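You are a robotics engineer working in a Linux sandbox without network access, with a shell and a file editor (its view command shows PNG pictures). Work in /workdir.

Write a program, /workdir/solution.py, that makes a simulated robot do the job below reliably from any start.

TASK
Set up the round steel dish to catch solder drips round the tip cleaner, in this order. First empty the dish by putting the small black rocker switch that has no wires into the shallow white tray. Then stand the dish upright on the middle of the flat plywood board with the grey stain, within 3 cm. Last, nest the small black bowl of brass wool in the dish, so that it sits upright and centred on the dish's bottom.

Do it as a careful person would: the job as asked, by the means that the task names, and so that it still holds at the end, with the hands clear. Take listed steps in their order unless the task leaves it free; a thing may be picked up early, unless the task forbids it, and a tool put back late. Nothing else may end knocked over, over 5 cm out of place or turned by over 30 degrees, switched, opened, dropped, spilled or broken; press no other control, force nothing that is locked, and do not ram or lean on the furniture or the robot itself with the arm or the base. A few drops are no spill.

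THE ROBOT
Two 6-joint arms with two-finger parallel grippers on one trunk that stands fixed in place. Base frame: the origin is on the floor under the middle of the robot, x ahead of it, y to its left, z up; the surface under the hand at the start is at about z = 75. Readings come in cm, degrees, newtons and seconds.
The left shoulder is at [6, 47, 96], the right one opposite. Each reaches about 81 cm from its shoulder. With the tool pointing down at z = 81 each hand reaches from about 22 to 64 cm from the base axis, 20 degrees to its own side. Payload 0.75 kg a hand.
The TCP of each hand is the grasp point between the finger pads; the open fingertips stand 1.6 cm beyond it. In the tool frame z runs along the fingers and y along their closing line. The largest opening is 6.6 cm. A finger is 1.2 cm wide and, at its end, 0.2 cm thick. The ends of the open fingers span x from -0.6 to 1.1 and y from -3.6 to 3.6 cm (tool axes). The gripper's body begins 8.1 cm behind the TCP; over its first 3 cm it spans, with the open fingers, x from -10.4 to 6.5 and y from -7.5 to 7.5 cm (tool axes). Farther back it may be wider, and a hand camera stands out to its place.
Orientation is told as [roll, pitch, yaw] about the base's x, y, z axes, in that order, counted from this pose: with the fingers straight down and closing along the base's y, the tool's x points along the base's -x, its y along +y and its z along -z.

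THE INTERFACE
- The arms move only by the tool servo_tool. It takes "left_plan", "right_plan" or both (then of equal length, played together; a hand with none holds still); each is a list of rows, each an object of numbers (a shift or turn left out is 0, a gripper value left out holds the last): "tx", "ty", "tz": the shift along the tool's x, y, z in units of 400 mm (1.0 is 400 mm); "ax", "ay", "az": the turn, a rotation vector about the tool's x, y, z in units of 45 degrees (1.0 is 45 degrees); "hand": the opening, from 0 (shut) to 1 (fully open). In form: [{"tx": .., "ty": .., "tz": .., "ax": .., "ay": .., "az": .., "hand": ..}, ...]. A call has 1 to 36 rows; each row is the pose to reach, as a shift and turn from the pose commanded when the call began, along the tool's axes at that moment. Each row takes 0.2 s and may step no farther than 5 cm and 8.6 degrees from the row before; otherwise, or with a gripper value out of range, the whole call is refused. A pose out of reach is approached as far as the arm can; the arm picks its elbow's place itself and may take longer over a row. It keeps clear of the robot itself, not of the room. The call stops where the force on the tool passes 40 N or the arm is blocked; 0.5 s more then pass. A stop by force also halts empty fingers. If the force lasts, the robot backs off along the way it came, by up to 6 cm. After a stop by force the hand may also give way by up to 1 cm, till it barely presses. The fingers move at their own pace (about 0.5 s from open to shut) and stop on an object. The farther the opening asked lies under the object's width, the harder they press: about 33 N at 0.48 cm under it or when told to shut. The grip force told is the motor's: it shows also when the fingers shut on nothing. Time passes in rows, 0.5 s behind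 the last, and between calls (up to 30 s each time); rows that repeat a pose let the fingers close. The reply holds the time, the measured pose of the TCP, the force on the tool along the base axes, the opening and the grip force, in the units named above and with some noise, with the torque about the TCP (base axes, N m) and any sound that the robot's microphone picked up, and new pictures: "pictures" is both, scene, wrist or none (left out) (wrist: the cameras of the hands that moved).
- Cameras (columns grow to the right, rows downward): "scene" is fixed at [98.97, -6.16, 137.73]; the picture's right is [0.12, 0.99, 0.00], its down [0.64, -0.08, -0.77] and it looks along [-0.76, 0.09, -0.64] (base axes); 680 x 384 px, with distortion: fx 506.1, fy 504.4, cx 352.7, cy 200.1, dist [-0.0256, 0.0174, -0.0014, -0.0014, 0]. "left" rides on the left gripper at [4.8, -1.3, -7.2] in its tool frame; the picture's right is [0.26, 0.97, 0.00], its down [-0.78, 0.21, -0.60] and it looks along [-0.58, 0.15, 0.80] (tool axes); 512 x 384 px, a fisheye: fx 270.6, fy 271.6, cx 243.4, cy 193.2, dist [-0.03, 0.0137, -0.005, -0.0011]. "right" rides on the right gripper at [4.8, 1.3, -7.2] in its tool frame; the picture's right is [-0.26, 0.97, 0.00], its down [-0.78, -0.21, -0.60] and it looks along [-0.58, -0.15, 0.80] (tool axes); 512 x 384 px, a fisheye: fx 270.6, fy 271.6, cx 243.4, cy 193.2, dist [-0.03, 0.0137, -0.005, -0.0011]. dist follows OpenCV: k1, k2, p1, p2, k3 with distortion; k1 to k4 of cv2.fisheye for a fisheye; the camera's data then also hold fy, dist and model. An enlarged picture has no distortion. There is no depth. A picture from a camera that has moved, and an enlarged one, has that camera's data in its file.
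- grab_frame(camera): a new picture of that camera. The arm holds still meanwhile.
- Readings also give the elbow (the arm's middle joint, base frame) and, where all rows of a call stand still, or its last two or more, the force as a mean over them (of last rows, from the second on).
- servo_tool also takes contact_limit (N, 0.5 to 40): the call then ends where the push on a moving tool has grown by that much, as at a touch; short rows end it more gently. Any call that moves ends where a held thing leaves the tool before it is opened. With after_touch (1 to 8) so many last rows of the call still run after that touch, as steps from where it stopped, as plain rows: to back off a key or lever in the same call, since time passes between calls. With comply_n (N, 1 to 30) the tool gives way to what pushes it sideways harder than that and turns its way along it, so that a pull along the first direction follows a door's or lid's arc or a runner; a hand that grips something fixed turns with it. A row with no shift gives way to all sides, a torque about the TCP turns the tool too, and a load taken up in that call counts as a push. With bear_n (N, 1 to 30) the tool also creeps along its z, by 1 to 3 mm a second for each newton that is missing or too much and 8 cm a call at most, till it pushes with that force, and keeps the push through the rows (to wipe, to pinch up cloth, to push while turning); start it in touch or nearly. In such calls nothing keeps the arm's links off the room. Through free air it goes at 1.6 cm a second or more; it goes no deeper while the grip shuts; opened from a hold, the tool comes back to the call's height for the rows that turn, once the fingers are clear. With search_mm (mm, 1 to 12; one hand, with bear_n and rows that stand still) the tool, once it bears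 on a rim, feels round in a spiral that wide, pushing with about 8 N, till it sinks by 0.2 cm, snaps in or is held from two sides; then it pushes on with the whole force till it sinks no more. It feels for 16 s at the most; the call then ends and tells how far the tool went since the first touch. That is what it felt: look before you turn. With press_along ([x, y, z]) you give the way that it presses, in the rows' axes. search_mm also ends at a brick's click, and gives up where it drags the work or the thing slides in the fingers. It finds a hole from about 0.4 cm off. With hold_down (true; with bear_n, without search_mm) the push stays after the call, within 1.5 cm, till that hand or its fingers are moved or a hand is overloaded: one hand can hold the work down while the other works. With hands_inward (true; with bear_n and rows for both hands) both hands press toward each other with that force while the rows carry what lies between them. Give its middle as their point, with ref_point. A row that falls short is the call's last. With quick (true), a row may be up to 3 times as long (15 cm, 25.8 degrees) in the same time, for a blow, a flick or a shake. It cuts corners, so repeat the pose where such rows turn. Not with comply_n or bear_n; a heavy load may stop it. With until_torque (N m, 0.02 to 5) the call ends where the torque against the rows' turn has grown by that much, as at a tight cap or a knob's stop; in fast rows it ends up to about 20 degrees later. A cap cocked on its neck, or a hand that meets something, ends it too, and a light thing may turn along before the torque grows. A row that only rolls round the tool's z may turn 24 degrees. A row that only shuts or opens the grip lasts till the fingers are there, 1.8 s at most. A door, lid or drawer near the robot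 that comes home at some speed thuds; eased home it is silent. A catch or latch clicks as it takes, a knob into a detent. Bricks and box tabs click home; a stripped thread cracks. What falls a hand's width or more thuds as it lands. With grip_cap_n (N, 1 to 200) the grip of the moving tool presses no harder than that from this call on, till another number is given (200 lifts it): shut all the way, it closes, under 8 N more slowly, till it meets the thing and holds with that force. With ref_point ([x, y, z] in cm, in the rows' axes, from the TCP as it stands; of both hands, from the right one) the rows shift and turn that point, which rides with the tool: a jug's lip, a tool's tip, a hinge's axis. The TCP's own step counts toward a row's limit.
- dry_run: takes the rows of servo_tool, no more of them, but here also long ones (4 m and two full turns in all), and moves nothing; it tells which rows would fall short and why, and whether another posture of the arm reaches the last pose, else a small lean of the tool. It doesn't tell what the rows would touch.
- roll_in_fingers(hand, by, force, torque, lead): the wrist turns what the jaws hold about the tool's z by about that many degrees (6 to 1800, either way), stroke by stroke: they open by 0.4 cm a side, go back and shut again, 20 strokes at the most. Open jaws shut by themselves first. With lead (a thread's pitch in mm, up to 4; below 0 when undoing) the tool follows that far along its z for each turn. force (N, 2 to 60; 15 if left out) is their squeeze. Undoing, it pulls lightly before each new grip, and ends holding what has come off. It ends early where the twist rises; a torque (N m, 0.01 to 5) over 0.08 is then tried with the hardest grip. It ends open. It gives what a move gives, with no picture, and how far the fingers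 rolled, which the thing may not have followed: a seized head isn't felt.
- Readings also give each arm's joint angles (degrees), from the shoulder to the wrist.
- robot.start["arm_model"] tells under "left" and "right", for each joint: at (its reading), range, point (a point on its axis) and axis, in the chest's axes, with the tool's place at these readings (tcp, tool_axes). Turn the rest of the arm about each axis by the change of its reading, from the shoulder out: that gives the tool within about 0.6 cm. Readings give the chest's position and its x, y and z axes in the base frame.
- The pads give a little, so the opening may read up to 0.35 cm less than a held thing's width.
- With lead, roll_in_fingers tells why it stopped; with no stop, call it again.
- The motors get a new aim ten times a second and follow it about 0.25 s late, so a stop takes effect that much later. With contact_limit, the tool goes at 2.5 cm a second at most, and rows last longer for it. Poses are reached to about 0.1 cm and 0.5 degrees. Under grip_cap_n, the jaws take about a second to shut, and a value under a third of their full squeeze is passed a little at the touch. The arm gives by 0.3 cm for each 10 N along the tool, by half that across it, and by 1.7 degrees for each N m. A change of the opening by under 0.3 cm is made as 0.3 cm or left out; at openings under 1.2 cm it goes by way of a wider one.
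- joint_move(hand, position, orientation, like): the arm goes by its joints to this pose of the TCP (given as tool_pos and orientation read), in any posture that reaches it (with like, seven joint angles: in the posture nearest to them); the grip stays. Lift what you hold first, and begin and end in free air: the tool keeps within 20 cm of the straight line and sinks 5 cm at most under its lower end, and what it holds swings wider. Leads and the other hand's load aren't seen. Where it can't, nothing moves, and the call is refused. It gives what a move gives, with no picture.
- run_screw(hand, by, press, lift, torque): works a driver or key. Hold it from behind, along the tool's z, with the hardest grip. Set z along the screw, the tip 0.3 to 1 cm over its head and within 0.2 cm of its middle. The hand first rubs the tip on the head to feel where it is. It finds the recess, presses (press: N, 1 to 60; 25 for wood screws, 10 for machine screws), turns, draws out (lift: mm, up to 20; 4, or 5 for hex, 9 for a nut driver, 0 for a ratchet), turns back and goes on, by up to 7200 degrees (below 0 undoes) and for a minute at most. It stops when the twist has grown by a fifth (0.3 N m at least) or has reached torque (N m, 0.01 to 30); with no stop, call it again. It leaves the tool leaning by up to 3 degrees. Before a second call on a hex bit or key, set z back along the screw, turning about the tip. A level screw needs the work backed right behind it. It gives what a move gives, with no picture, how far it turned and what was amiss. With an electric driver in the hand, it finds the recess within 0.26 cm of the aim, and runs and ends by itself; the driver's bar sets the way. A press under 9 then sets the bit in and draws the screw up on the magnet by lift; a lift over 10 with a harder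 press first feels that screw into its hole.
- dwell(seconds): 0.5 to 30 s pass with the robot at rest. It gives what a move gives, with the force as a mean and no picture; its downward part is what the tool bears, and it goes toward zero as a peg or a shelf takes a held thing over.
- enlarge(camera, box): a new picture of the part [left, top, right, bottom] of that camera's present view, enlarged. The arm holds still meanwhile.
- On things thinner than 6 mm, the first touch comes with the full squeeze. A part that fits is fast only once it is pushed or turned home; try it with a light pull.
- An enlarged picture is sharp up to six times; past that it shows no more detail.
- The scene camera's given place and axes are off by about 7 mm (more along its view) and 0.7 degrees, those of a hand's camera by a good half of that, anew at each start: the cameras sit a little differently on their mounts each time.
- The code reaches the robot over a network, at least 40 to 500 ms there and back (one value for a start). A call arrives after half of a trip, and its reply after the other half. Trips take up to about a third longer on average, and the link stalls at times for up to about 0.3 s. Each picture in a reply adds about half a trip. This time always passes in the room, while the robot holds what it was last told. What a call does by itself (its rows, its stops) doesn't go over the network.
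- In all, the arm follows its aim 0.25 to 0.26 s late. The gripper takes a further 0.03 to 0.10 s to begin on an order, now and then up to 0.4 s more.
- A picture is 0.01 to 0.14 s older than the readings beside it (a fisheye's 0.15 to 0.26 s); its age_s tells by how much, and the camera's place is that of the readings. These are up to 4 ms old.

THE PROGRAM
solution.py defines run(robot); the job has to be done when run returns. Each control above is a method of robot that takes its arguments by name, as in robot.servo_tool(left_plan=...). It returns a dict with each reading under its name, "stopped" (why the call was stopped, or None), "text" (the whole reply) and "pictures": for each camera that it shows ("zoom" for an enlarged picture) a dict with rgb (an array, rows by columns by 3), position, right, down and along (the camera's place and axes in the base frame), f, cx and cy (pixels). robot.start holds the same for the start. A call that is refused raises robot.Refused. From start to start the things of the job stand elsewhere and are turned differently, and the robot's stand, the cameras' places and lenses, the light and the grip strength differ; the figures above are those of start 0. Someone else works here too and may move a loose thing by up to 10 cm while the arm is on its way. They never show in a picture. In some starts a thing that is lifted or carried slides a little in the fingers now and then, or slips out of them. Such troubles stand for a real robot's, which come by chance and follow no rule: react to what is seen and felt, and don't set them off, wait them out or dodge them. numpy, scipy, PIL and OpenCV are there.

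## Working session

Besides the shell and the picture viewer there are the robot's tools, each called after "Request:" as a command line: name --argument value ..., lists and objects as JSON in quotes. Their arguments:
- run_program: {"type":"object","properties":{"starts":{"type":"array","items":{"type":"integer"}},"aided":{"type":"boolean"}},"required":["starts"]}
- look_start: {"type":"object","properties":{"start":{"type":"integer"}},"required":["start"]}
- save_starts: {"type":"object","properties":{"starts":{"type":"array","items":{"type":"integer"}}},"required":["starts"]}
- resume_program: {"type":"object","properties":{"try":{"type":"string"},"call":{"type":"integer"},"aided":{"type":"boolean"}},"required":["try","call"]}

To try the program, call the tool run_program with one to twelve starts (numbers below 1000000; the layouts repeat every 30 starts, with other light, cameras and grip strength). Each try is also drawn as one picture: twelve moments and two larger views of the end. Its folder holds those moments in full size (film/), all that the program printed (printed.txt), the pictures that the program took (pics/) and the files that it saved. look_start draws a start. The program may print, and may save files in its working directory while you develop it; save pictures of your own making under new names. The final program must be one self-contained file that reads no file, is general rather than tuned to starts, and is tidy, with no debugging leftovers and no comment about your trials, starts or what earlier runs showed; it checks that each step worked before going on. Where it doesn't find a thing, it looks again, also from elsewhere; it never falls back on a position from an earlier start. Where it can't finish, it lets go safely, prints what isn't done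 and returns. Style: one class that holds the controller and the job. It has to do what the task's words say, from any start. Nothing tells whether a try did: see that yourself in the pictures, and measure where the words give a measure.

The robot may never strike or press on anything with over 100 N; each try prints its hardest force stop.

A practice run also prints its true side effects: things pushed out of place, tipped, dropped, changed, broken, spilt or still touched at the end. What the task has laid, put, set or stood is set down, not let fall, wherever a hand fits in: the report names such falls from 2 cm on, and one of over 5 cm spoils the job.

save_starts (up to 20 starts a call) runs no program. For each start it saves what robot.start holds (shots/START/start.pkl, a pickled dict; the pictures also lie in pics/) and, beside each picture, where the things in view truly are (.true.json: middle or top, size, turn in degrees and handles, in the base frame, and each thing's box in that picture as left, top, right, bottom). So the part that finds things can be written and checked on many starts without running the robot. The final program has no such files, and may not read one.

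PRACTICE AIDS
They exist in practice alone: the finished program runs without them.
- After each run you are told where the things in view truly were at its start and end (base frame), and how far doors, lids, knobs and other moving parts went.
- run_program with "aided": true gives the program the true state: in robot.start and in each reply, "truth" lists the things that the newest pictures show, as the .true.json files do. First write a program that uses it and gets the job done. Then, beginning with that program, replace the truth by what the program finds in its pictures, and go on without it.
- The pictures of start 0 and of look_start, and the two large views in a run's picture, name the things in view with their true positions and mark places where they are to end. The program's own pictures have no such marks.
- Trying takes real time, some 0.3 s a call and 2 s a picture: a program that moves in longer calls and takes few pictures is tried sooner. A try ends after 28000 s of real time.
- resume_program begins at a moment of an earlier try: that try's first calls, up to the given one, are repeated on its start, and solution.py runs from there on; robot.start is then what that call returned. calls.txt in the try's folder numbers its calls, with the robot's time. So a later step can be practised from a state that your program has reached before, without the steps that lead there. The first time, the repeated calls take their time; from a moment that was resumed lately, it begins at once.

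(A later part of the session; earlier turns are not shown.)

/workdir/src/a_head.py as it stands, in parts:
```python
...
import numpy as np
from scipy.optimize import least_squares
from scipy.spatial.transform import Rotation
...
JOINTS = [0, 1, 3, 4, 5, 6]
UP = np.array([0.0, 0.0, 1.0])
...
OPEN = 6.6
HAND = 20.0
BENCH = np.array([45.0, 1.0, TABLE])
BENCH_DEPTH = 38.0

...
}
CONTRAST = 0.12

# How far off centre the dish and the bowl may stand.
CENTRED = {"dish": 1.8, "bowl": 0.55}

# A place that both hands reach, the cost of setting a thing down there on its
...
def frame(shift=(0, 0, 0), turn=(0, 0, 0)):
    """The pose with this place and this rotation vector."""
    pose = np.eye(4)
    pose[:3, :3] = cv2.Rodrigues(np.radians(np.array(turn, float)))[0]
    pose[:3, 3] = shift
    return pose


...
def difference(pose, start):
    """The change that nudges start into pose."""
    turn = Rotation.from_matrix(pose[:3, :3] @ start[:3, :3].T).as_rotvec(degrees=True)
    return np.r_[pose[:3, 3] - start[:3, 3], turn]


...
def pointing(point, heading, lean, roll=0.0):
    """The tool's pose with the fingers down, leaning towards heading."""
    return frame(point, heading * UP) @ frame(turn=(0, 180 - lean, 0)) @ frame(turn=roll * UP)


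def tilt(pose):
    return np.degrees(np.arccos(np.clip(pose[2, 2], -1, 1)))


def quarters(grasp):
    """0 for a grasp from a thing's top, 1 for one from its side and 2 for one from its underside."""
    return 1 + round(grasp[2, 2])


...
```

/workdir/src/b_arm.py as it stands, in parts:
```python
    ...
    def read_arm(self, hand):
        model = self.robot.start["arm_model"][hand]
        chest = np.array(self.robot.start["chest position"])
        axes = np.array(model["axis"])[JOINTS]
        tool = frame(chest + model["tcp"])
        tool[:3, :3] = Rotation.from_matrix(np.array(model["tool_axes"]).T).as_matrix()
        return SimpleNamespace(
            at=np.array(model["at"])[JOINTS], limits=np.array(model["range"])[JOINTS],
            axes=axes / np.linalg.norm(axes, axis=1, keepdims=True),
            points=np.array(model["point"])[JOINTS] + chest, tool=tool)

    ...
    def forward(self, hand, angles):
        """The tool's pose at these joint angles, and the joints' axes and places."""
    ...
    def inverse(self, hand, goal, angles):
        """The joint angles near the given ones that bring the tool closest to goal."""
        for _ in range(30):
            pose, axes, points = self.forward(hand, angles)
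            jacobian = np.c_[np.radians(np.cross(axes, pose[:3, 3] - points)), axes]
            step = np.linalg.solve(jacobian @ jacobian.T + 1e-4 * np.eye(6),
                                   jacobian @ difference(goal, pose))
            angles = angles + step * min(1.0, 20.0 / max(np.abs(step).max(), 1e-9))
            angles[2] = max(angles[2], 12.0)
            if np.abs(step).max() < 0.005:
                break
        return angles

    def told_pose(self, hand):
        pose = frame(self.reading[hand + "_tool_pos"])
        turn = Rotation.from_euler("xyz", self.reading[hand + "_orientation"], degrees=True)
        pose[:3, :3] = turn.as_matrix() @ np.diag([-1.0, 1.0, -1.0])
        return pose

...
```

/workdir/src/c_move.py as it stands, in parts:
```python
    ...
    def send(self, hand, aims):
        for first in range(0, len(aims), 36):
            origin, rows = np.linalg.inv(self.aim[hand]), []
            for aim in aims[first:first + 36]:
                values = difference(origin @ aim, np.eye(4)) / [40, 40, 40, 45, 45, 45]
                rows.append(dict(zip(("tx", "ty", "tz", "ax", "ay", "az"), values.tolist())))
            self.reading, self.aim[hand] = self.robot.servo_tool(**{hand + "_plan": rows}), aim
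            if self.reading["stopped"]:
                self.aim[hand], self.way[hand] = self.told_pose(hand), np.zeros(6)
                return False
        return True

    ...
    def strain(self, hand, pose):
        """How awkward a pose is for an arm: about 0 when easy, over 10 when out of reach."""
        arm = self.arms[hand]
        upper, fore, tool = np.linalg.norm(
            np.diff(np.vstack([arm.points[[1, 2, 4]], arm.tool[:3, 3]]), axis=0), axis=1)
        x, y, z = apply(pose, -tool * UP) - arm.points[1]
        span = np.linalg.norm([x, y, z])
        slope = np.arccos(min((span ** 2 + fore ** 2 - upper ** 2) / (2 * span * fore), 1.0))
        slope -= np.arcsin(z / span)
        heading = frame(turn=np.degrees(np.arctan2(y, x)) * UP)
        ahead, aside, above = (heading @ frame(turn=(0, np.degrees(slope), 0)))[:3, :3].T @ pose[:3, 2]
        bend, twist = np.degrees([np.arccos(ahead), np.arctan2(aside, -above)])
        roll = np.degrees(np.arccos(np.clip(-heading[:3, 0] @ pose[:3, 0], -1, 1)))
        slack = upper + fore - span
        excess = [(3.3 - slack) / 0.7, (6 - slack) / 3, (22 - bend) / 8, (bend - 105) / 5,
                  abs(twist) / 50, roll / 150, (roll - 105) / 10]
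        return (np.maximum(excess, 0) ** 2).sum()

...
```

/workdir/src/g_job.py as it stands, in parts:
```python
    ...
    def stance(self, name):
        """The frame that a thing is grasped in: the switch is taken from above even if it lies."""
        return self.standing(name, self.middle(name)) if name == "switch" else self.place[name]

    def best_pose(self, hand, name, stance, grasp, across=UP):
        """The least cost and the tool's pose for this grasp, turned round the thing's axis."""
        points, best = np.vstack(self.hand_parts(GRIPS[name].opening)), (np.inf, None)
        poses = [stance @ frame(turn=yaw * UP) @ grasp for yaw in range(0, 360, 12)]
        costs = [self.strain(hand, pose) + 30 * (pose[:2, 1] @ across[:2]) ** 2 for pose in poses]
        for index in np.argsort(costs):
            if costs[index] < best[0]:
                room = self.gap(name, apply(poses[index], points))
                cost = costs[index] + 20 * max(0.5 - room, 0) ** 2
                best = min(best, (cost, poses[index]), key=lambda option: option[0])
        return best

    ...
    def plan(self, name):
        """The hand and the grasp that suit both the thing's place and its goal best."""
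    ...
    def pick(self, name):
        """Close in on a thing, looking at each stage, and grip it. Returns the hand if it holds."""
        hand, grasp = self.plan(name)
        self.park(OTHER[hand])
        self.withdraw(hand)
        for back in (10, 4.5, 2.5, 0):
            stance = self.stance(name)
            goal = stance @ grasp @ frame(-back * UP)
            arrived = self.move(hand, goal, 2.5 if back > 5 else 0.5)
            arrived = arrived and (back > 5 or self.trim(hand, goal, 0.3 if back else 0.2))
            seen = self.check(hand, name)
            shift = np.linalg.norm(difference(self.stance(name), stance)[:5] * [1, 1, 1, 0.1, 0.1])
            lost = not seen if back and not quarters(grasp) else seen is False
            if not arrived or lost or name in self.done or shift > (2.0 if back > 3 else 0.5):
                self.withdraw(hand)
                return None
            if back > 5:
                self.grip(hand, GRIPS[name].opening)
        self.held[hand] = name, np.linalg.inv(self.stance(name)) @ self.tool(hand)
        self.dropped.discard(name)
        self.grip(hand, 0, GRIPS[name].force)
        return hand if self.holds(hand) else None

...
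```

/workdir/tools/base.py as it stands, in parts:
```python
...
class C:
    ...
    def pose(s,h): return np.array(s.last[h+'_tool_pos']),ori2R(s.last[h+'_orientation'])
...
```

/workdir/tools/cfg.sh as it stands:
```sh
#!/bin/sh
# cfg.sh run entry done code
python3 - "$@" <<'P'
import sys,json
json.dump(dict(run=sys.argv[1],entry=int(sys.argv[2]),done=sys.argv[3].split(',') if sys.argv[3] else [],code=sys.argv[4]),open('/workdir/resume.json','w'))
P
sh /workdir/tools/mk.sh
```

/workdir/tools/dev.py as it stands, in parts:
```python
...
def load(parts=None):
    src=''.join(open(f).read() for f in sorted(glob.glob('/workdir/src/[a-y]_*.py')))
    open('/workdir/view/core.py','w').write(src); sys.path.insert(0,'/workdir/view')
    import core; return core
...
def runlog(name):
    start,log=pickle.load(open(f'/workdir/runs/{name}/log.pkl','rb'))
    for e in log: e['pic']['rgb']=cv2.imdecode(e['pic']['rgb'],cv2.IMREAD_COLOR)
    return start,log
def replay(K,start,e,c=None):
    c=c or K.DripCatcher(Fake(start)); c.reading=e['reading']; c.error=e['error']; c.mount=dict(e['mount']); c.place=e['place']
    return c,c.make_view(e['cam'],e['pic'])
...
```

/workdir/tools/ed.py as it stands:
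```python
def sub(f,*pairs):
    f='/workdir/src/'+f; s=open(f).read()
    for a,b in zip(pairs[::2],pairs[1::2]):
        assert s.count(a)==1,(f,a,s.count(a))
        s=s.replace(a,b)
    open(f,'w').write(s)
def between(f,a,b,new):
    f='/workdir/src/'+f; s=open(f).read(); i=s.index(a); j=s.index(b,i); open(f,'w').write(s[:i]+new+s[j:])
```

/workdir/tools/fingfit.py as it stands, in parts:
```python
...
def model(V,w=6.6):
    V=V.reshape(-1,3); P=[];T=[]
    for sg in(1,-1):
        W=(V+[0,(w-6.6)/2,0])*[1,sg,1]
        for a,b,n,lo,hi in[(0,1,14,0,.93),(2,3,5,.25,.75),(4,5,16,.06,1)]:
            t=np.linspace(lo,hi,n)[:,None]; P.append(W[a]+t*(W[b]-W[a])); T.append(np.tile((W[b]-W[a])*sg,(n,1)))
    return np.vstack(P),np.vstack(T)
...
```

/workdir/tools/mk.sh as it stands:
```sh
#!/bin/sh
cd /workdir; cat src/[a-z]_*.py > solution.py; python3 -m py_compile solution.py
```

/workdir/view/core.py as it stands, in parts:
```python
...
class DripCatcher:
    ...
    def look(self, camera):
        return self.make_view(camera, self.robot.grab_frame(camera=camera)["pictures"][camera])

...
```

```bash
cd /workdir/tools && python3 - <<'E'
from ed import *
sub('a_head.py','from scipy.optimize import least_squares','from scipy.optimize import least_squares, lsq_linear')
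sub('b_arm.py','''        return SimpleNamespace(
            at=np.array(model["at"])[JOINTS], limits=np.array(model["range"])[JOINTS],
''','''        limits = np.array(model["range"])[JOINTS] + [1.0, -1.0]
        limits[2, 0] = STRAIGHTEST
        return SimpleNamespace(
            at=np.array(model["at"])[JOINTS], limits=limits.T,
''')
between('b_arm.py','            step = np.linalg.solve(','            if np.abs(step).max() < 0.005','''            bounds = np.clip(self.arms[hand].limits - angles, -20, 20)
            step = lsq_linear(jacobian.T, difference(goal, pose), bounds, "bvls").x
            angles = angles + step
''')
sub('a_head.py','HAND = 20.0\n','HAND = 20.0\nSTRAIGHTEST = 14.0\n')
sub('c_move.py','''            if self.reading["stopped"]:''','''            if self.reading["stopped"] or "out of reach" in self.reading["text"]:''')
between('c_move.py','        slope = np.arccos(min(','        heading = frame(turn','''        inner = np.array([span ** 2 + upper ** 2 - fore ** 2, span ** 2 + fore ** 2 - upper ** 2])
        inner = np.arccos(np.minimum(inner / (2 * span * np.array([upper, fore])), 1.0))
        lift, slope = np.degrees(inner + np.arcsin(z / span) * np.array([1, -1]))
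''')
sub('c_move.py','frame(turn=(0, np.degrees(slope), 0))','frame(turn=(0, slope, 0))',
'''(6 - slack) / 3, (22 - bend) / 8, (bend - 105) / 5,
                  abs(twist) / 50,''','''(6 - slack) / 3, (15 - lift) / 2, (22 - bend) / 8,
                  (bend - 105) / 5, abs(twist) / 50,''')
sub('g_job.py','''        costs = [self.strain(hand, pose) + 30 * (pose[:2, 1] @ across[:2]) ** 2 for pose in poses]
''','''        costs = [max(self.strain(hand, pose), self.strain(hand, pose @ frame(-APPROACH[0] * UP)) / 2)
                 + 30 * (pose[:2, 1] @ across[:2]) ** 2 for pose in poses]
''','for back in (10, 4.5, 2.5, 0):','for back in APPROACH:')
sub('a_head.py','CONTRAST = 0.12\n','''CONTRAST = 0.12

# How far short of a grasp the hand stops to look.
APPROACH = (10, 4.5, 2.5, 0)
''')
E
cat > w8.py <<'E'
from dev import *
K=load()
start,log=runlog('022_start12'); e=log[7]; c,v=replay(K,start,e); print(c.arms['right'].limits)
c.aim={h:c.told_pose(h) for h in K.HANDS}
t=time.time(); h,g=c.plan('bowl'); print(time.time()-t,h,K.quarters(g)); P=c.stance('bowl')@g
for back in (10,4.5,0):
    G=P@K.frame(-back*K.UP); t=time.time(); q=c.inverse(h,G,c.angles(h)); print(back,q,K.difference(c.forward(h,q)[0],G),c.strain(h,G),'lean',180-K.tilt(G),'%.3fs'%(time.time()-t))
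G=K.pointing((60,0,90),40,-40); t=time.time(); q=c.inverse('right',G,c.angles('right')); print(q,K.difference(c.forward('right',q)[0],G),time.time()-t)
G=K.pointing((40,-10,80),40,10); t=time.time(); q=c.inverse('right',G,c.angles('right')); print(q,K.difference(c.forward('right',q)[0],G),time.time()-t)
E
python3 w8.py
```

```text
[[-174. -103.   14. -174. -104. -174.]
 [ 174.   69.  177.  174.  125.  174.]]
0.9027037620544434 right 1
10 [ 66.96  39.78  71.36 -39.83  83.74  -4.2 ] [-0. -0. -0. -0.  0. -0.] 0.6526465342100901 lean 41.27068302802613 0.005s
4.5 [ 63.02  41.82  76.21 -41.78  76.18  -2.39] [-0. -0. -0. -0. -0. -0.] 0.7199410039151469 lean 41.27068302802613 0.004s
0 [ 59.71  44.46  78.52 -43.85  70.61  -1.06] [-0. -0.  0. -0. -0. -0.] 0.7944123417608272 lean 41.27068302802613 0.004s
[ 40.88  68.41  19.2    0.78 125.     1.15] [-16.86 -14.56  -4.08   4.87  -5.61  -0.1 ] 0.012876272201538086
[47.97 35.56 89.59 -1.94 45.    9.17] [ 0. -0.  0.  0.  0.  0.] 0.0036187171936035156
```

```bash
cd /workdir/tools && sh cfg.sh 022_start12 6 switch,dish "s.place['bowl']=_OLD[1][7]['place']['bowl']; h=s.pick('bowl'); h and s.put(h)"
```

```text
(no output)
```

Request:
resume_program --try "022_start12" --call 136 --aided true

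```text
start 12: the program ran to its end; ended at 315 s after 66 calls; force stops 0; side effects: none; picture: runs/025_start12/film.png
truly, at the start (base frame, cm): spare rocker switch middle [53.0, 5.0, 76.5], turned -90.0 degrees; sleeve tray top [35.6, 13.5, 75.4], turned 130.0 degrees; steel dish middle [53.0, 5.0, 77.0], turned -90.0 degrees; plywood offcut middle [36.9, -13.1, 75.9], turned -13.0 degrees; brass wool tip cleaner middle [55.1, -10.1, 76.4], turned -28.0 degrees; sleeve tray middle [35.6, 13.5, 75.8], turned 130.0 degrees; spare switch rocker middle [53.0, 5.0, 77.6], turned to -8.0 degrees (shut -8.0, open 8.0); sponge middle [66.0, -14.0, 76.6]; wooden stick middle [31.0, 36.0, 75.2], turned -76.0 degrees; wax tin middle [66.0, -3.0, 76.0], turned -90.0 degrees; tape measure middle [66.0, 8.0, 78.3], turned -80.0 degrees
truly, at the end (base frame, cm): spare rocker switch middle [35.2, 13.8, 76.5], turned -104.0 degrees; sleeve tray top [35.6, 13.5, 75.4], turned 130.0 degrees; steel dish middle [36.4, -12.8, 78.8], turned -122.0 degrees; plywood offcut middle [36.9, -13.1, 75.9], turned -13.0 degrees; brass wool tip cleaner middle [36.3, -12.7, 78.6], turned 22.0 degrees; wooden stick middle [31.0, 36.0, 75.2], turned -76.0 degrees; spare switch rocker middle [35.2, 13.8, 77.6], turned to -8.0 degrees (shut -8.0, open 8.0); sleeve tray middle [35.6, 13.5, 75.8], turned 130.0 degrees; pliers handle middle [36.8, 49.0, 75.5], turned to 41.0 degrees (shut 0.0, open 44.0); flat-nose pliers middle [37.4, 55.1, 75.6], turned -90.0 degrees; wired switch rocker middle [24.2, 62.1, 76.5], turned to -8.0 degrees (shut -8.0, open 8.0); hinged desk lid middle [45.0, -53.0, 72.9], turned to -0.0 degrees (shut 0.0, open 80.0); soldering iron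 rest middle [55.0, 42.9, 77.7], turned -86.0 degrees; wired rocker switch middle [24.8, 62.8, 75.9], turned -36.0 degrees; switch feed wire middle [23.7, 62.7, 74.1]; threaded heat-shrink sleeve middle [23.0, 62.6, 73.2], turned 165.0 degrees
truly, parts that move: spare switch rocker turns from -8 (shut) to 8 (open) degrees: -8 at the start, -8 to -8 on the way, -8 at the end; pliers handle turns from 0 (shut) to 44 (open) degrees: 41 at the start, 41 to 41 on the way, 41 at the end; wired switch rocker turns from -8 (shut) to 8 (open) degrees: -8 at the start, -8 to -8 on the way, -8 at the end; hinged desk lid turns from 0 (shut) to 80 (open) degrees: -0 at the start, -0 to -0 on the way, -0 at the end
off [ 0.36  0.01 -0.01] true tilt 0
  [45|16] move right [41.41  0.01 81.27] lean 11 err [ 0.03  0.07  0.06 -0.15 -0.02  0.48] q [53. 50. 59. -0. 61.  5.] F [-0.1, 2.8, -9.7] w 6.09
  [46|16] carry True [ 35.64 -12.67  80.22] err [-0.1   0.1   4.83 -0.01 -0.42  0.01] q [ 49.  22. 103.   1.  45.   2.] F [11.3, 13.9, -5.7] w 6.09
  [47|17] hold bowl 1.00/0.72 slid [ 0.01 -0.   -0.06  0.63  0.06 -0.28] tilt 1.0 off [ 0.24 -0.05  0.13] true tilt 0
  [47|17] see right dish True 1.00/0.53 [ 36.58 -12.66  76.76] tilt 0  off [0.28 0.04 0.01] true tilt 0
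  [49|17] trim True 2 err [-0.01 -0.01  0.01  0.68 -0.05  0.02] q [ 47.  23. 101.   3.  46.  -1.] F [-10.0, -9.8, 1.4] w 6.09
  [50|17] move right [ 36.7  -12.6   80.88] lean 11 err [ 0.47  0.28  0.38  0.31 -0.73 -0.4 ] q [ 47.  28. 101.   2.  40.  -0.] F [1.2, 0.4, 4.6] w 6.07
  [56|17] touch True 1.08(5) 0.60(5) 0.27(6) 0.09(8) -0.02(11) -0.04(9) -0.04(11) err [ 0.04 -0.01 -0.04 -0.15  0.09 -0.05] q [ 47.  29. 102.   3.  39.  -1.] F [-4.4, -2.4, 11.0] w 5.96
  [57|17] grip right 6.6 200 -> 6.59 0.1
  [58|17] move right [ 36.09 -13.54  86.  ] lean 11 err [-0.31 -0.54 -0.96 -1.08  0.61 -0.27] q [ 47.  21. 104.   2.  46.  -0.] F [10.4, 12.1, -6.7] w 6.59
  [59|17] grip right 6.6 200 -> 6.59 0.1
   ## truth bowl [35.2, -12.6, 83.3] -> [36.3, -12.7, 78.6] tilt 0
  [60|18] see right board True 0.82/0.61 [ 37.27 -13.05  74.99] tilt 0  off [ 0.37  0.05 -0.01] true tilt 0
  [60|18] see right dish True 0.91/0.81 [ 36.67 -12.76  76.75] tilt 0  off [ 0.27  0.04 -0.  ] true tilt 0
  [60|18] see right bowl True 0.97/1.00 [ 36.6  -12.77  77.31] tilt 0  off [ 0.3  -0.07  0.11] true tilt 0
  [60|18] DONE bowl [-0.08 -0.01  0.56]
  [61|18] move right [ 26. -30. 102.] lean 0 err [-0.2  -0.24 -0.03 -0.1   0.35  0.34] q [ 40. -18. 116.   0.  83.   0.] F [1.0, 2.4, -8.2] w 6.59
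  [62|19] see scene board True 0.77/1.00 [ 37.2  -13.08  74.99] tilt 0  off [ 0.3   0.02 -0.01] true tilt 0
  [63|20] see scene tray True 0.75/1.00 [35.89 13.59 75.02] tilt 0  off [0.29 0.09 0.02] true tilt 0
  [64|21] see scene dish True 0.88/1.00 [ 36.78 -12.76  76.75] tilt 0  off [0.38 0.04 0.  ] true tilt 0
  [65|22] see scene bowl True 0.93/1.00 [ 36.8  -12.76  77.31] tilt 0  off [ 0.5  -0.06  0.11] true tilt 0
  [66|23] see scene switch True 0.90/1.00 [35.6  13.86 75.41] tilt 0  off [0.4  0.06 0.06] true tilt 0
switch to tray: done
dish to board: done
bowl to dish: done
TRUE dish-board 0.58 bowl-dish 0.14 switch-tray 0.50 tilts [0, 0, 0] calls 66 pics 24
```

```bash
cd /workdir && head -62 runs/025_start12/printed.txt | cut -c1-190
```

```text
  [0|-1] PLAN bowl right q 1 lean 41 strain 0.8 gap 0.52 0.8s
  [1|-1] move right [36.61 -7.54 89.42] lean 41 err [-0.01 -0.33  0.33 -0.08 -0.08 -0.26] q [ 67.  39.  72. -40.  85.  -3.] F [-7.7, -18.0, 1.1] w 6.59
  [2|0] see right board True 0.74/0.55 [ 37.28 -13.23  75.  ] tilt 0  off [ 0.38 -0.13 -0.  ] true tilt 0
  [2|0] see right dish True 1.00/0.57 [ 35.55 -12.74  76.74] tilt 0  off [ 0.35 -0.04 -0.01] true tilt 0
  [2|0] see right bowl True 0.74/1.00 [ 42.06 -13.01  79.28] tilt 55 [ 0.82 -0.04] off [0.31 0.04 0.08] true tilt 56
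  [3|0] grip right 6.6 200 -> 6.59 0.1
  [4|0] move right [39.62 -9.9  85.47] lean 41 err [ 0.16  0.22  0.06  0.35 -0.2  -0.06] q [ 62.  42.  75. -41.  78.  -2.] F [-1.7, -1.6, 3.2] w 6.59
  [5|0] trim True 1 err [ 0.04  0.02  0.06 -0.13  0.25 -0.56] q [ 62.  42.  75. -40.  78.  -2.] F [1.3, 2.4, 2.7] w 6.59
  [6|1] see right board None 0.49/0.36 0.56/0.45 0.56/0.45
  [6|1] see right bowl True 0.75/1.00 [ 42.02 -13.05  79.28] tilt 56 [ 0.83 -0.04] off [0.28 0.   0.07] true tilt 56
  [7|1] move right [ 40.63 -10.76  83.96] lean 40 err [-0.17  0.04  0.06  0.5  -0.09 -0.01] q [ 61.  42.  78. -41.  74.  -1.] F [1.5, 5.7, 5.3] w 6.59
  [8|1] trim True 1 err [-0.1   0.05  0.08  0.35 -0.24  0.16] q [ 61.  42.  78. -42.  74.  -1.] F [-2.3, -3.1, 3.5] w 6.59
  [9|2] see right board None 0.45/0.36 0.54/0.43 0.54/0.43
  [9|2] see right bowl True 0.80/1.00 [ 42.02 -13.04  79.3 ] tilt 55 [ 0.82 -0.03] off [0.27 0.01 0.1 ] true tilt 56
  [10|2] move right [ 41.85 -11.77  82.07] lean 41 err [ 0.07  0.05  0.06  0.08  0.1  -0.03] q [ 59.  44.  78. -43.  72.  -0.] F [0.0, 3.8, 4.3] w 6.59
  [10|2] trim True 0 err [ 0.07  0.05  0.06  0.08  0.1  -0.03] q [ 59.  44.  78. -43.  72.  -0.] F [0.0, 3.8, 4.3] w 6.59
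  [11|3] see right board None 0.45/0.36
  [11|3] see right bowl True 0.87/1.00 [ 42.03 -13.05  79.36] tilt 56 [ 0.83 -0.04] off [ 0.29 -0.01  0.14] true tilt 57
  [12|3] grip right 0 20 -> 2.6 17.3
  [13|3] move right [ 42.2  -11.93  84.16] lean 41 err [-0.29 -0.12 -0.14 -0.13  0.58 -0.19] q [ 59.  42.  78. -42.  74.  -2.] F [2.2, 4.2, -9.5] w 2.6
  [13|3] carry True [ 42.2  -11.93  82.05] err [-0.29 -0.12  1.98 -0.13  0.58 -0.19] q [ 59.  42.  78. -42.  74.  -2.] F [2.2, 4.2, -9.5] w 2.6
   ## truth dish [35.3, -12.7, 78.8] -> [36.3, -12.7, 78.8] tilt 0
  [14|4] hold bowl  slid [0. 0. 0. 0. 0. 0.] tilt 56.1 off [-1.04 -0.37  0.14] true tilt 36
  [14|4] see right dish None 0.38/0.17 0.14/0.26 0.14/0.32 0.14/0.26 0.14/0.32
  [15|5] see scene dish True 0.94/0.44 [ 36.7  -12.73  76.74] tilt 0  off [ 0.4  -0.03 -0.01] true tilt 0
  [16|5] move right [ 41.89 -11.95  84.87] lean 41 err [-0.09  0.02 -0.15  0.08  0.12 -0.15] q [ 59.  41.  78. -42.  74.  -3.] F [3.1, 3.6, -9.3] w 2.6
  [17|5] carry True [38.9   0.77 79.44] err [ 0.26 -0.07  2.65 -0.03 -0.15 -0.26] q [ 71.  55.  65. -61.  70.  24.] F [-4.9, -20.8, 3.8] w 2.6
  [18|6] hold bowl  slid [0. 0. 0. 0. 0. 0.] tilt 34.8 off [-0.94 -0.28 -0.58] true tilt 14
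  [18|6] see right dish None 0.00/0.00
  [19|7] see scene dish True 0.75/1.00 [ 36.68 -12.67  76.74] tilt 0  off [ 0.38  0.03 -0.01] true tilt 0
  [20|7] trim True 1 err [ 0.15  0.04 -0.15 -0.15  0.18  0.04] q [ 72.  55.  65. -61.  70.  23.] F [-5.8, -16.6, 4.2] w 2.58
  [21|7] move right [38.9   0.77 80.14] lean 56 err [-0.01  0.14  0.09  0.21  0.03 -0.06] q [ 72.  57.  64. -62.  69.  25.] F [-4.6, -14.9, 5.6] w 2.58
  [23|7] touch True 0.79(6) 0.47(4) -0.24(5) err [-0.12 -0.1  -0.24 -0.54  0.32  0.13] q [ 72.  58.  65. -62.  69.  26.] F [-5.6, -21.4, 5.4] w 2.58
  [24|7] grip right 6.6 200 -> 6.59 0.1
  [25|7] move right [29.6   2.65 85.66] lean 55 err [ 0.19  0.16  0.02 -0.   -0.63  0.18] q [ 82.  51.  66. -57.  80.  25.] F [2.0, 2.7, -7.8] w 6.59
  [26|7] grip right 6.6 200 -> 6.59 0.0
   ## truth bowl [42.2, 0.2, 81.1] -> [41.2, 0.2, 76.4] tilt 0
  [27|8] see right bowl True 0.29/1.00 0.94/1.00 [41.58  0.14 74.91] tilt 0  off [ 0.38 -0.06 -0.09] true tilt 0
  [28|9] see scene dish True 0.76/1.00 [ 36.69 -12.66  76.74] tilt 0  off [ 0.39  0.04 -0.01] true tilt 0
  [29|10] see scene bowl True 0.85/1.00 [41.56  0.3  74.91] tilt 0  off [ 0.36  0.1  -0.09] true tilt 0
  [29|10] PLAN bowl right q 0 lean 12 strain 0.0 gap 1.41 1.0s
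  [30|10] move right [40.29 -1.37 87.73] lean 12 err [-0.29 -0.19 -0.04 -0.02  0.62  0.08] q [53. 40. 65. -0. 64.  5.] F [-8.8, -10.4, 1.2] w 6.59
  [31|11] see right bowl True 0.93/1.00 [41.53  0.28 75.05] tilt 0  off [0.33 0.08 0.05] true tilt 0
  [32|11] grip right 6.6 200 -> 6.59 0.1
  [33|11] move right [40.99 -0.35 82.49] lean 12 err [ 0.12  0.02  0.19 -0.15 -0.15 -0.23] q [53. 47. 62. -1. 60.  5.] F [-10.8, -15.8, 3.3] w 6.59
  [35|11] trim True 2 err [-0.06  0.03  0.16 -0.12  0.35 -0.35] q [53. 47. 62. -0. 60.  5.] F [-6.6, -9.6, 2.8] w 6.59
  [36|12] see right bowl True 1.00/1.00 [41.51  0.22 75.11] tilt 0  off [0.31 0.02 0.11] true tilt 0
  [37|12] move right [41.23 -0.1  80.6 ] lean 12 err [-0.05 -0.04  0.1  -0.08 -0.21  0.38] q [53. 49. 62. -1. 58.  5.] F [-5.9, -6.2, 4.6] w 6.59
  [37|12] trim True 0 err [-0.05 -0.04  0.1  -0.08 -0.21  0.38] q [53. 49. 62. -1. 58.  5.] F [-5.9, -6.2, 4.6] w 6.59
  [38|13] see right bowl True 0.99/1.00 [41.51  0.18 75.1 ] tilt 0  off [ 0.31 -0.02  0.1 ] true tilt 0
  [39|13] move right [41.57  0.26 78.14] lean 12 err [-0.07 -0.02  0.04 -0.12  0.21  0.14] q [53. 53. 60. -1. 56.  5.] F [-13.6, -17.5, 4.0] w 6.59
  [39|13] trim True 0 err [-0.07 -0.02  0.04 -0.12  0.21  0.14] q [53. 53. 60. -1. 56.  5.] F [-13.6, -17.5, 4.0] w 6.59
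  [40|14] see right bowl True 0.98/0.82 [41.5   0.18 75.07] tilt 0  off [ 0.3  -0.02  0.07] true tilt 0
  [41|14] grip right 0 20 -> 6.09 17.7
  [42|14] move right [41.57  0.33 80.52] lean 12 err [-0.11 -0.21 -0.63 -0.3   0.41 -0.29] q [53. 51. 60. -0. 59.  6.] F [3.6, 3.7, -9.7] w 6.09
  [42|14] carry True [41.57  0.33 78.17] err [-0.11 -0.21  1.72 -0.3   0.41 -0.29] q [53. 51. 60. -0. 59.  6.] F [3.6, 3.7, -9.7] w 6.09
  [43|15] hold bowl 1.00/0.75 slid [ 0.02  0.02 -0.04  0.71 -0.56 -0.34] tilt 0.6 off [ 0.28 -0.06  0.12] true tilt 0
  [43|15] see right dish None 0.00/0.00
  [44|16] see scene dish True 0.75/1.00 [ 36.66 -12.69  76.74] tilt 0  off [ 0.36  0.01 -0.01] true tilt 0
  [45|16] move right [41.41  0.01 81.27] lean 11 err [ 0.03  0.07  0.06 -0.15 -0.02  0.48] q [53. 50. 59. -0. 61.  5.] F [-0.1, 2.8, -9.7] w 6.09
  [46|16] carry True [ 35.64 -12.67  80.22] err [-0.1   0.1   4.83 -0.01 -0.42  0.01] q [ 49.  22. 103.   1.  45.   2.] F [11.3, 13.9, -5.7] w 6.09
  [47|17] hold bowl 1.00/0.72 slid [ 0.01 -0.   -0.06  0.63  0.06 -0.28] tilt 1.0 off [ 0.24 -0.05  0.13] true tilt 0
```

View /workdir/runs/025_start12/film.png

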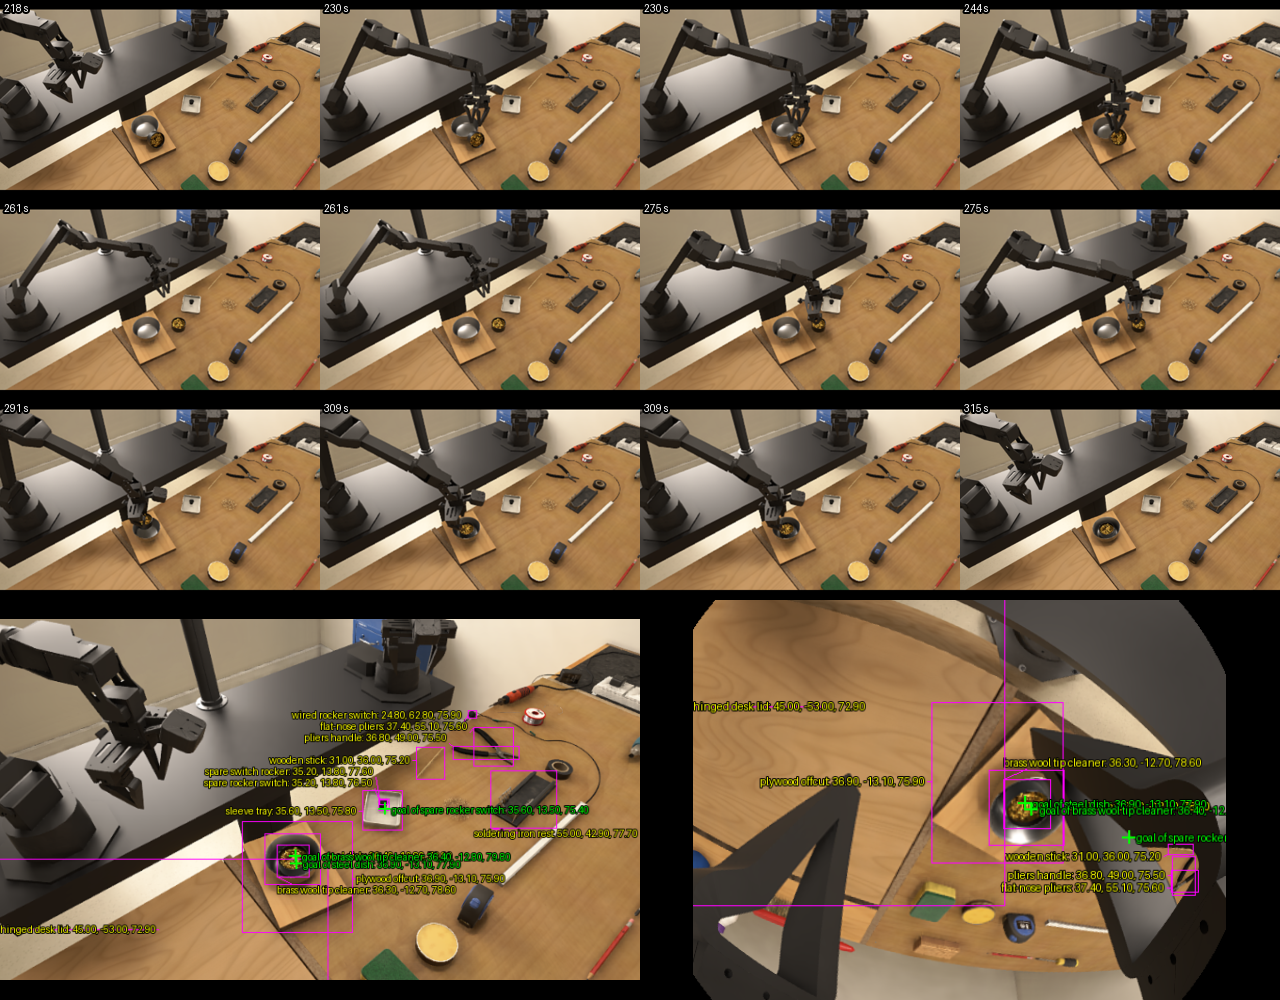

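```bash
cd /workdir/tools && sh cfg.sh 014_start10 39 switch,dish "s.drop(2.8,pics=False); s.find('bowl',True); h=s.pick('bowl'); h and s.put(h)"
```

```text
(no output)
```

Request:
resume_program --try "014_start10" --call 109 --aided true

```text
start 10: the program ran to its end; ended at 312 s after 84 calls; force stops 0; side effects: none; picture: runs/026_start10/film.png
truly, at the start (base frame, cm): spare rocker switch middle [53.0, 10.0, 76.5], turned -90.0 degrees; sleeve tray top [29.8, 27.3, 75.4], turned 91.0 degrees; steel dish middle [53.0, 10.0, 77.0], turned -90.0 degrees; plywood offcut middle [32.7, -5.8, 75.9], turned -73.0 degrees; brass wool tip cleaner middle [48.7, -3.1, 76.4], turned 168.0 degrees; sleeve tray middle [29.8, 27.3, 75.8], turned 91.0 degrees; spare switch rocker middle [53.0, 10.0, 77.6], turned to -8.0 degrees (shut -8.0, open 8.0); wooden stick middle [31.0, 41.0, 75.2], turned -76.0 degrees; sponge middle [66.0, -9.0, 76.6]; wax tin middle [66.0, 2.0, 76.0], turned -90.0 degrees; pliers handle middle [36.8, 54.0, 75.5], turned to 41.0 degrees (shut 0.0, open 44.0); tape measure middle [66.0, 13.0, 78.3], turned -80.0 degrees; soldering iron rest middle [55.0, 48.0, 77.7], turned -86.0 degrees
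truly, at the end (base frame, cm): spare rocker switch middle [29.6, 27.5, 76.5], turned -91.0 degrees; sleeve tray top [29.8, 27.3, 75.4], turned 91.0 degrees; steel dish middle [32.9, -5.7, 78.8], turned -116.0 degrees; plywood offcut middle [32.7, -5.8, 75.9], turned -73.0 degrees; brass wool tip cleaner middle [32.9, -5.8, 78.6], turned -145.0 degrees; spare switch rocker middle [29.6, 27.5, 77.6], turned to -8.0 degrees (shut -8.0, open 8.0); sleeve tray middle [29.8, 27.3, 75.8], turned 91.0 degrees; wooden stick middle [31.0, 41.0, 75.2], turned -76.0 degrees; pliers handle middle [36.8, 54.0, 75.5], turned to 41.0 degrees (shut 0.0, open 44.0); hinged desk lid middle [45.0, -48.0, 72.9], turned to -0.0 degrees (shut 0.0, open 80.0); flat-nose pliers middle [37.4, 60.1, 75.6], turned -90.0 degrees; soldering iron rest middle [55.0, 48.0, 77.7], turned -86.0 degrees; wired switch rocker middle [24.2, 67.1, 76.5], turned to -8.0 degrees (shut -8.0, open 8.0)
truly, parts that move: spare switch rocker turns from -8 (shut) to 8 (open) degrees: -8 at the start, -8 to -8 on the way, -8 at the end; pliers handle turns from 0 (shut) to 44 (open) degrees: 41 at the start, 41 to 41 on the way, 41 at the end; hinged desk lid turns from 0 (shut) to 80 (open) degrees: -0 at the start, -0 to -0 on the way, -0 at the end; wired switch rocker turns from -8 (shut) to 8 (open) degrees: -8 at the start, -8 to -8 on the way, -8 at the end
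0.01 -0.74  0.12  0.35] tilt 0.8 off [0.49 0.35 0.29] true tilt 0
  [64|16] see left dish None 0.14/0.06
  [65|17] see scene dish None 0.59/0.40
  [66|17] move left [44.47  2.47 82.78] lean 12 err [-0.07 -0.04 -0.11  0.01  0.14  0.07] q [50. 48. 60.  0. 60.  4.] F [-0.8, 2.3, -9.5] w 6.07
  [67|17] carry True [33.61 -5.02 80.82] err [ 0.02  0.11  4.81  0.33 -0.36  0.21] q [62. 46. 59.  0. 64.  5.] F [-6.5, 14.9, 0.3] w 6.07
  [68|18] hold bowl 1.00/0.72 slid [ 0.02 -0.01 -0.03  0.07  0.15 -0.04] tilt 0.5 off [0.55 0.32 0.41] true tilt 0
  [68|18] see left dish True 1.00/0.57 [33.44 -5.5  76.96] tilt 0  off [0.54 0.2  0.21] true tilt 0
  [69|18] trim True 1 err [-0.04 -0.   -0.03  0.2   0.1  -0.15] q [63. 47. 57.  0. 65.  5.] F [-8.7, 18.0, -0.5] w 6.07
  [70|18] move left [33.52 -5.62 81.07] lean 12 err [ 0.05 -0.29  0.26 -0.54 -0.05  0.  ] q [63. 50. 59.  1. 58.  5.] F [3.5, -5.8, 3.6] w 6.07
  [74|18] touch True 0.96(4) 0.55(4) 0.20(8) 0.22(7) 0.17(9) err [ 0.05 -0.19  0.17 -0.63 -0.1  -0.1 ] q [63. 51. 60.  1. 57.  5.] F [-1.7, 3.1, 8.6] w 6.07
  [75|18] grip left 6.6 200 -> 6.55 0.1
  [76|18] move left [32.88 -4.51 86.  ] lean 13 err [-0.11  0.08 -0.3   0.3   0.1   0.11] q [63. 44. 63.  1. 62.  5.] F [9.6, -20.0, -5.6] w 6.59
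  [77|18] grip left 6.6 200 -> 6.59 0.0
   ## truth bowl [33.0, -5.1, 83.6] -> [32.9, -5.8, 78.6] tilt 0
  [78|19] see left board True 0.70/0.59 [33.29 -5.69 75.03] tilt 0  off [0.59 0.11 0.03] true tilt 0
  [78|19] see left dish True 0.98/0.83 [33.41 -5.4  76.96] tilt 0  off [0.52 0.3  0.21] true tilt 0
  [78|19] see left bowl True 0.99/1.00 [33.46 -5.55 77.49] tilt 0  off [0.56 0.25 0.29] true tilt 0
  [78|19] DONE bowl [ 0.05 -0.16  0.53]
  [79|19] move left [ 26.  30. 102.] lean 0 err [-0.05  0.06 -0.12 -0.36 -0.14 -0.44] q [ 41. -18. 117.   0.  81.   2.] F [10.0, -9.3, 2.9] w 6.59
  [80|20] see scene board True 0.91/1.00 [33.19 -5.67 75.02] tilt 0  off [0.49 0.13 0.02] true tilt 0
  [81|21] see scene tray True 0.75/1.00 [29.83 27.21 75.02] tilt 0  off [ 0.03 -0.09  0.02] true tilt 0
  [82|22] see scene dish True 0.81/1.00 [33.6  -5.39 76.96] tilt 0  off [0.7  0.31 0.21] true tilt 0
  [83|23] see scene bowl True 0.99/1.00 [33.63 -5.59 77.49] tilt 0  off [0.73 0.21 0.29] true tilt 0
  [84|24] see scene switch True 0.99/1.00 [29.67 27.53 75.41] tilt 0  off [0.07 0.03 0.06] true tilt 0
switch to tray: done
dish to board: done
bowl to dish: done
TRUE dish-board 0.22 bowl-dish 0.10 switch-tray 0.28 tilts [0, 0, 0] calls 84 pics 25
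```

```bash
cd /workdir && grep -v "trim\|see .* board" runs/026_start10/printed.txt | head -58 | cut -c1-150
```

```text
  [1|-1] carry True [36.12 -5.01 80.29] err [ 0.27  0.18  5.8   1.11 -1.75  0.22] q [55. 31. 86. -2. 51.  7.] F [12.2, 15.8, -5.1] w 6.07
  [2|-1] grip right 6.6 200 -> 6.59 0.1
  [3|-1] grip right 6.6 200 -> 6.59 0.2
  [4|-1] grip right 6.6 200 -> 6.59 0.0
  [5|-1] move right [33.4  -8.91 92.03] lean 3 err [-0.44 -0.23 -0.52 -0.13  0.26  0.02] q [54. 23. 86. -1. 69.  0.] F [-0.7, 0.2, -8.5] w 6.59
   ## truth dish [32.6, -5.9, 78.8] -> [32.9, -5.9, 78.8] tilt 0
   ## truth bowl [48.7, -3.0, 78.8] -> [32.9, -4.4, 80.2] tilt 88
  [7|0] move right [ 26. -30. 102.] lean 0 err [-0.28 -0.28 -0.51  1.09 -0.71  0.08] q [ 40. -19. 118.  -0.  81.  -0.] F [9.1, 8.9, 2.8] w 6.59
  [8|0] move left [33.31  0.18 92.12] lean 6 err [-0.12  0.2   0.04  0.56 -0.13  0.08] q [60. 36. 64. -1. 75.  3.] F [-11.1, 21.2, -4.2] w 6.59
  [10|1] move left [ 26.  30. 102.] lean 0 err [ 0.02 -0.2   0.24 -1.45 -0.56 -0.24] q [ 41. -18. 116.   1.  81.   2.] F [9.5, -9.4, 2.0] w 6.59
  [11|2] FALLEN True [34.49 -4.06 80.49] tilt 89 [-0.96 -0.26] off [ 0.24 -0.03  0.32] true tilt 88 5.1s
  [11|2] PLAN bowl left q 1 lean 12 strain 0.0 gap 0.95 1.4s
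  [12|2] move left [32.72 -2.05 92.99] lean 12 err [-0.06  0.22 -0.29  1.16  0.66  0.43] q [ 60.  36.  63.   4.  72. -12.] F [-11.5, 21.2, -4.6] w 6.5
  [13|3] see left dish True 0.97/1.00 [33.37 -5.47 77.11] tilt 0  off [0.47 0.43 0.36] true tilt 0
  [13|3] see left bowl True 0.70/1.00 [34.67 -3.45 80.71] tilt 90 [-0.96 -0.28] off [0.43 0.56 0.5 ] true tilt 88
  [14|3] grip left 6.6 200 -> 6.59 0.1
  [15|3] move left [32.95 -2.63 87.79] lean 12 err [ 0.08 -0.28  0.4  -0.37 -0.25 -0.05] q [ 61.  39.  66.   3.  63. -11.] F [2.9, -4.6, 6.8] w 6.59
  [19|4] see left dish True 1.00/0.89 [33.44 -5.57 76.99] tilt 0  off [0.54 0.33 0.24] true tilt 0
  [19|4] see left bowl True 0.71/1.00 [34.67 -3.36 80.79] tilt 90 [-0.96 -0.28] off [0.42 0.64 0.59] true tilt 88
  [20|4] move left [33.09 -2.94 85.93] lean 12 err [-0.   -0.2   0.14 -0.39 -0.12 -0.01] q [ 61.  41.  67.   3.  60. -12.] F [-4.1, 8.9, 2.3] w 6.59
  [24|5] see left dish True 0.97/0.81 [33.43 -5.6  76.97] tilt 0  off [0.53 0.3  0.22] true tilt 0
  [24|5] see left bowl True 0.75/1.00 [34.63 -3.44 80.65] tilt 88 [-0.96 -0.28] off [0.39 0.57 0.49] true tilt 88
  [25|5] move left [33.27 -3.5  83.38] lean 12 err [ 0.08  0.05  0.18 -0.13 -0.33  0.11] q [ 61.  44.  66.   5.  59. -13.] F [-6.9, 12.5, 3.2] w 6.59
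  [26|6] see left dish True 0.87/0.72 [33.45 -5.62 77.01] tilt 0  off [0.55 0.28 0.26] true tilt 0
  [26|6] see left bowl True 0.84/1.00 [34.76 -3.83 80.4 ] tilt 87 [-0.97 -0.25] off [0.51 0.23 0.26] true tilt 88
  [27|6] grip left 0 20 -> 2.63 17.2
  [28|6] move left [33.39 -3.57 88.37] lean 13 err [ 0.01  0.31 -0.29  0.82  0.09  0.22] q [ 60.  41.  62.   4.  66. -12.] F [-1.2, 3.3, -10.2] w 2.63
  [28|6] carry True [33.39 -3.57 83.41] err [0.01 0.31 4.67 0.82 0.09 0.22] q [ 60.  41.  62.   4.  66. -12.] F [-1.2, 3.3, -10.2] w 2.63
  [29|7] hold bowl  slid [0. 0. 0. 0. 0. 0.] tilt 87.4 off [0.56 0.14 0.17] true tilt 88
  [29|7] see left dish True 1.00/0.62 [33.43 -5.46 77.01] tilt 0  off [0.53 0.24 0.26] true tilt 0
  [30|7] carry True [46.26  4.27 79.71] err [-0.25 -0.37  3.3  -0.53  0.31 -0.34] q [ 32.  59.  55.  56.  76. -14.] F [-13.6, 8.6, 3.0] w 2.7
  [31|8] hold bowl  slid [0. 0. 0. 0. 0. 0.] tilt 34.4 off [1.02 0.02 0.49] true tilt 35
  [31|8] see left dish True 1.00/0.44 [33.54 -4.91 77.39] tilt 0  off [0.64 0.79 0.64] true tilt 0
  [38|8] move left [46.26  4.27 80.41] lean 53 err [-0.19 -0.06  0.09 -0.07  0.52 -0.26] q [ 31.  61.  55.  56.  75. -16.] F [-22.8, 14.0, 5.0] w 2.7
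  [41|8] touch True 0.79(5) 0.52(5) 0.49(5) 0.48(8) err [ 0.07 -0.13  0.48 -0.56 -0.23  0.04] q [ 31.  62.  55.  57.  74. -17.] F [-13.1, 7.2, 8.5] w 
  [42|8] grip left 6.6 200 -> 6.59 0.2
  [43|8] move left [50.18 10.97 85.91] lean 54 err [-0.31  0.14 -0.66  0.7   0.85 -0.03] q [ 23.  57.  54.  53.  84. -16.] F [-5.0, 0.2, -7.7] w 6.59
  [44|8] grip left 6.6 200 -> 6.59 0.1
   ## truth bowl [43.7, 1.6, 80.7] -> [44.1, 2.3, 76.4] tilt 0
  [45|9] see left bowl True 0.28/1.00 0.85/1.00 [44.5   2.43 75.31] tilt 0  off [0.4  0.13 0.31] true tilt 0
  [46|10] see scene dish True 0.68/1.00 [33.84 -5.38 77.38] tilt 0  off [0.94 0.32 0.63] true tilt 0
  [47|11] see scene bowl True 0.76/1.00 [44.65  2.55 75.31] tilt 0  off [0.55 0.25 0.31] true tilt 0
  [47|11] PLAN bowl left q 0 lean 12 strain 0.0 gap 1.08 1.2s
  [48|11] move left [43.18  3.91 88.13] lean 12 err [ 0.14  0.18 -0.02  0.32 -0.38 -0.02] q [50. 40. 65. -1. 64.  4.] F [2.2, -2.2, -6.6] w 6.59
  [49|12] see left bowl True 0.99/1.00 [44.61  2.62 75.17] tilt 0  off [0.51 0.32 0.17] true tilt 0
  [50|12] grip left 6.6 200 -> 6.59 0.0
  [51|12] move left [44.05  3.24 82.61] lean 12 err [-0.2  -0.06 -0.08  0.34  0.46 -0.03] q [50. 46. 64. -0. 59.  4.] F [-14.3, 17.1, 1.8] w 6.59
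  [54|13] see left bowl True 0.99/1.00 [44.59  2.6  75.28] tilt 0  off [0.49 0.3  0.28] true tilt 0
  [55|13] move left [44.31  2.91 80.77] lean 12 err [-0.16  0.16 -0.11  0.4   0.11 -0.17] q [50. 49. 64. -1. 57.  4.] F [-13.9, 15.8, 3.1] w 6.59
  [58|14] see left bowl True 1.00/1.00 [44.58  2.6  75.32] tilt 0  off [0.48 0.3  0.32] true tilt 0
  [59|14] move left [44.65  2.52 78.36] lean 12 err [ 0.1   0.14 -0.01  0.2   0.04  0.12] q [49. 52. 62. -1. 55.  4.] F [-14.4, 17.5, 4.7] w 6.59
  [61|15] see left bowl True 1.00/0.79 [44.57  2.61 75.32] tilt 0  off [0.47 0.31 0.32] true tilt 0
  [62|15] grip left 0 20 -> 6.07 17.5
  [63|15] move left [44.66  2.37 80.44] lean 12 err [-0.1   0.16 -0.22  0.35  0.21  0.01] q [49. 50. 62.  0. 57.  4.] F [0.7, -1.4, -9.4] w 6.07
  [63|15] carry True [44.66  2.37 78.37] err [-0.1   0.16  1.85  0.35  0.21  0.01] q [49. 50. 62.  0. 57.  4.] F [0.7, -1.4, -9.4] w 6.07
  [64|16] hold bowl 1.00/0.72 slid [-0.03  0.01  0.01 -0.74  0.12  0.35] tilt 0.8 off [0.49 0.35 0.29] true tilt 0
  [64|16] see left dish None 0.14/0.06
  [65|17] see scene dish None 0.59/0.40
```

```bash
cd /workdir/tools && sh cfg.sh 026_start10 7 switch,dish "LET_GO[1]=(138,); s.put('left'); LET_GO[1]=(35,45,55); s.find('bowl',True); h=s.pick('bowl'); h and s.put(h)"; sed -n 136,140p ../runs/026_start10/calls.txt
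```

```text
136 231.3 s servo_tool
137 234.7 s servo_tool
138 234.7 s grab_frame
139 242.2 s servo_tool
140 242.3 s grab_frame
```

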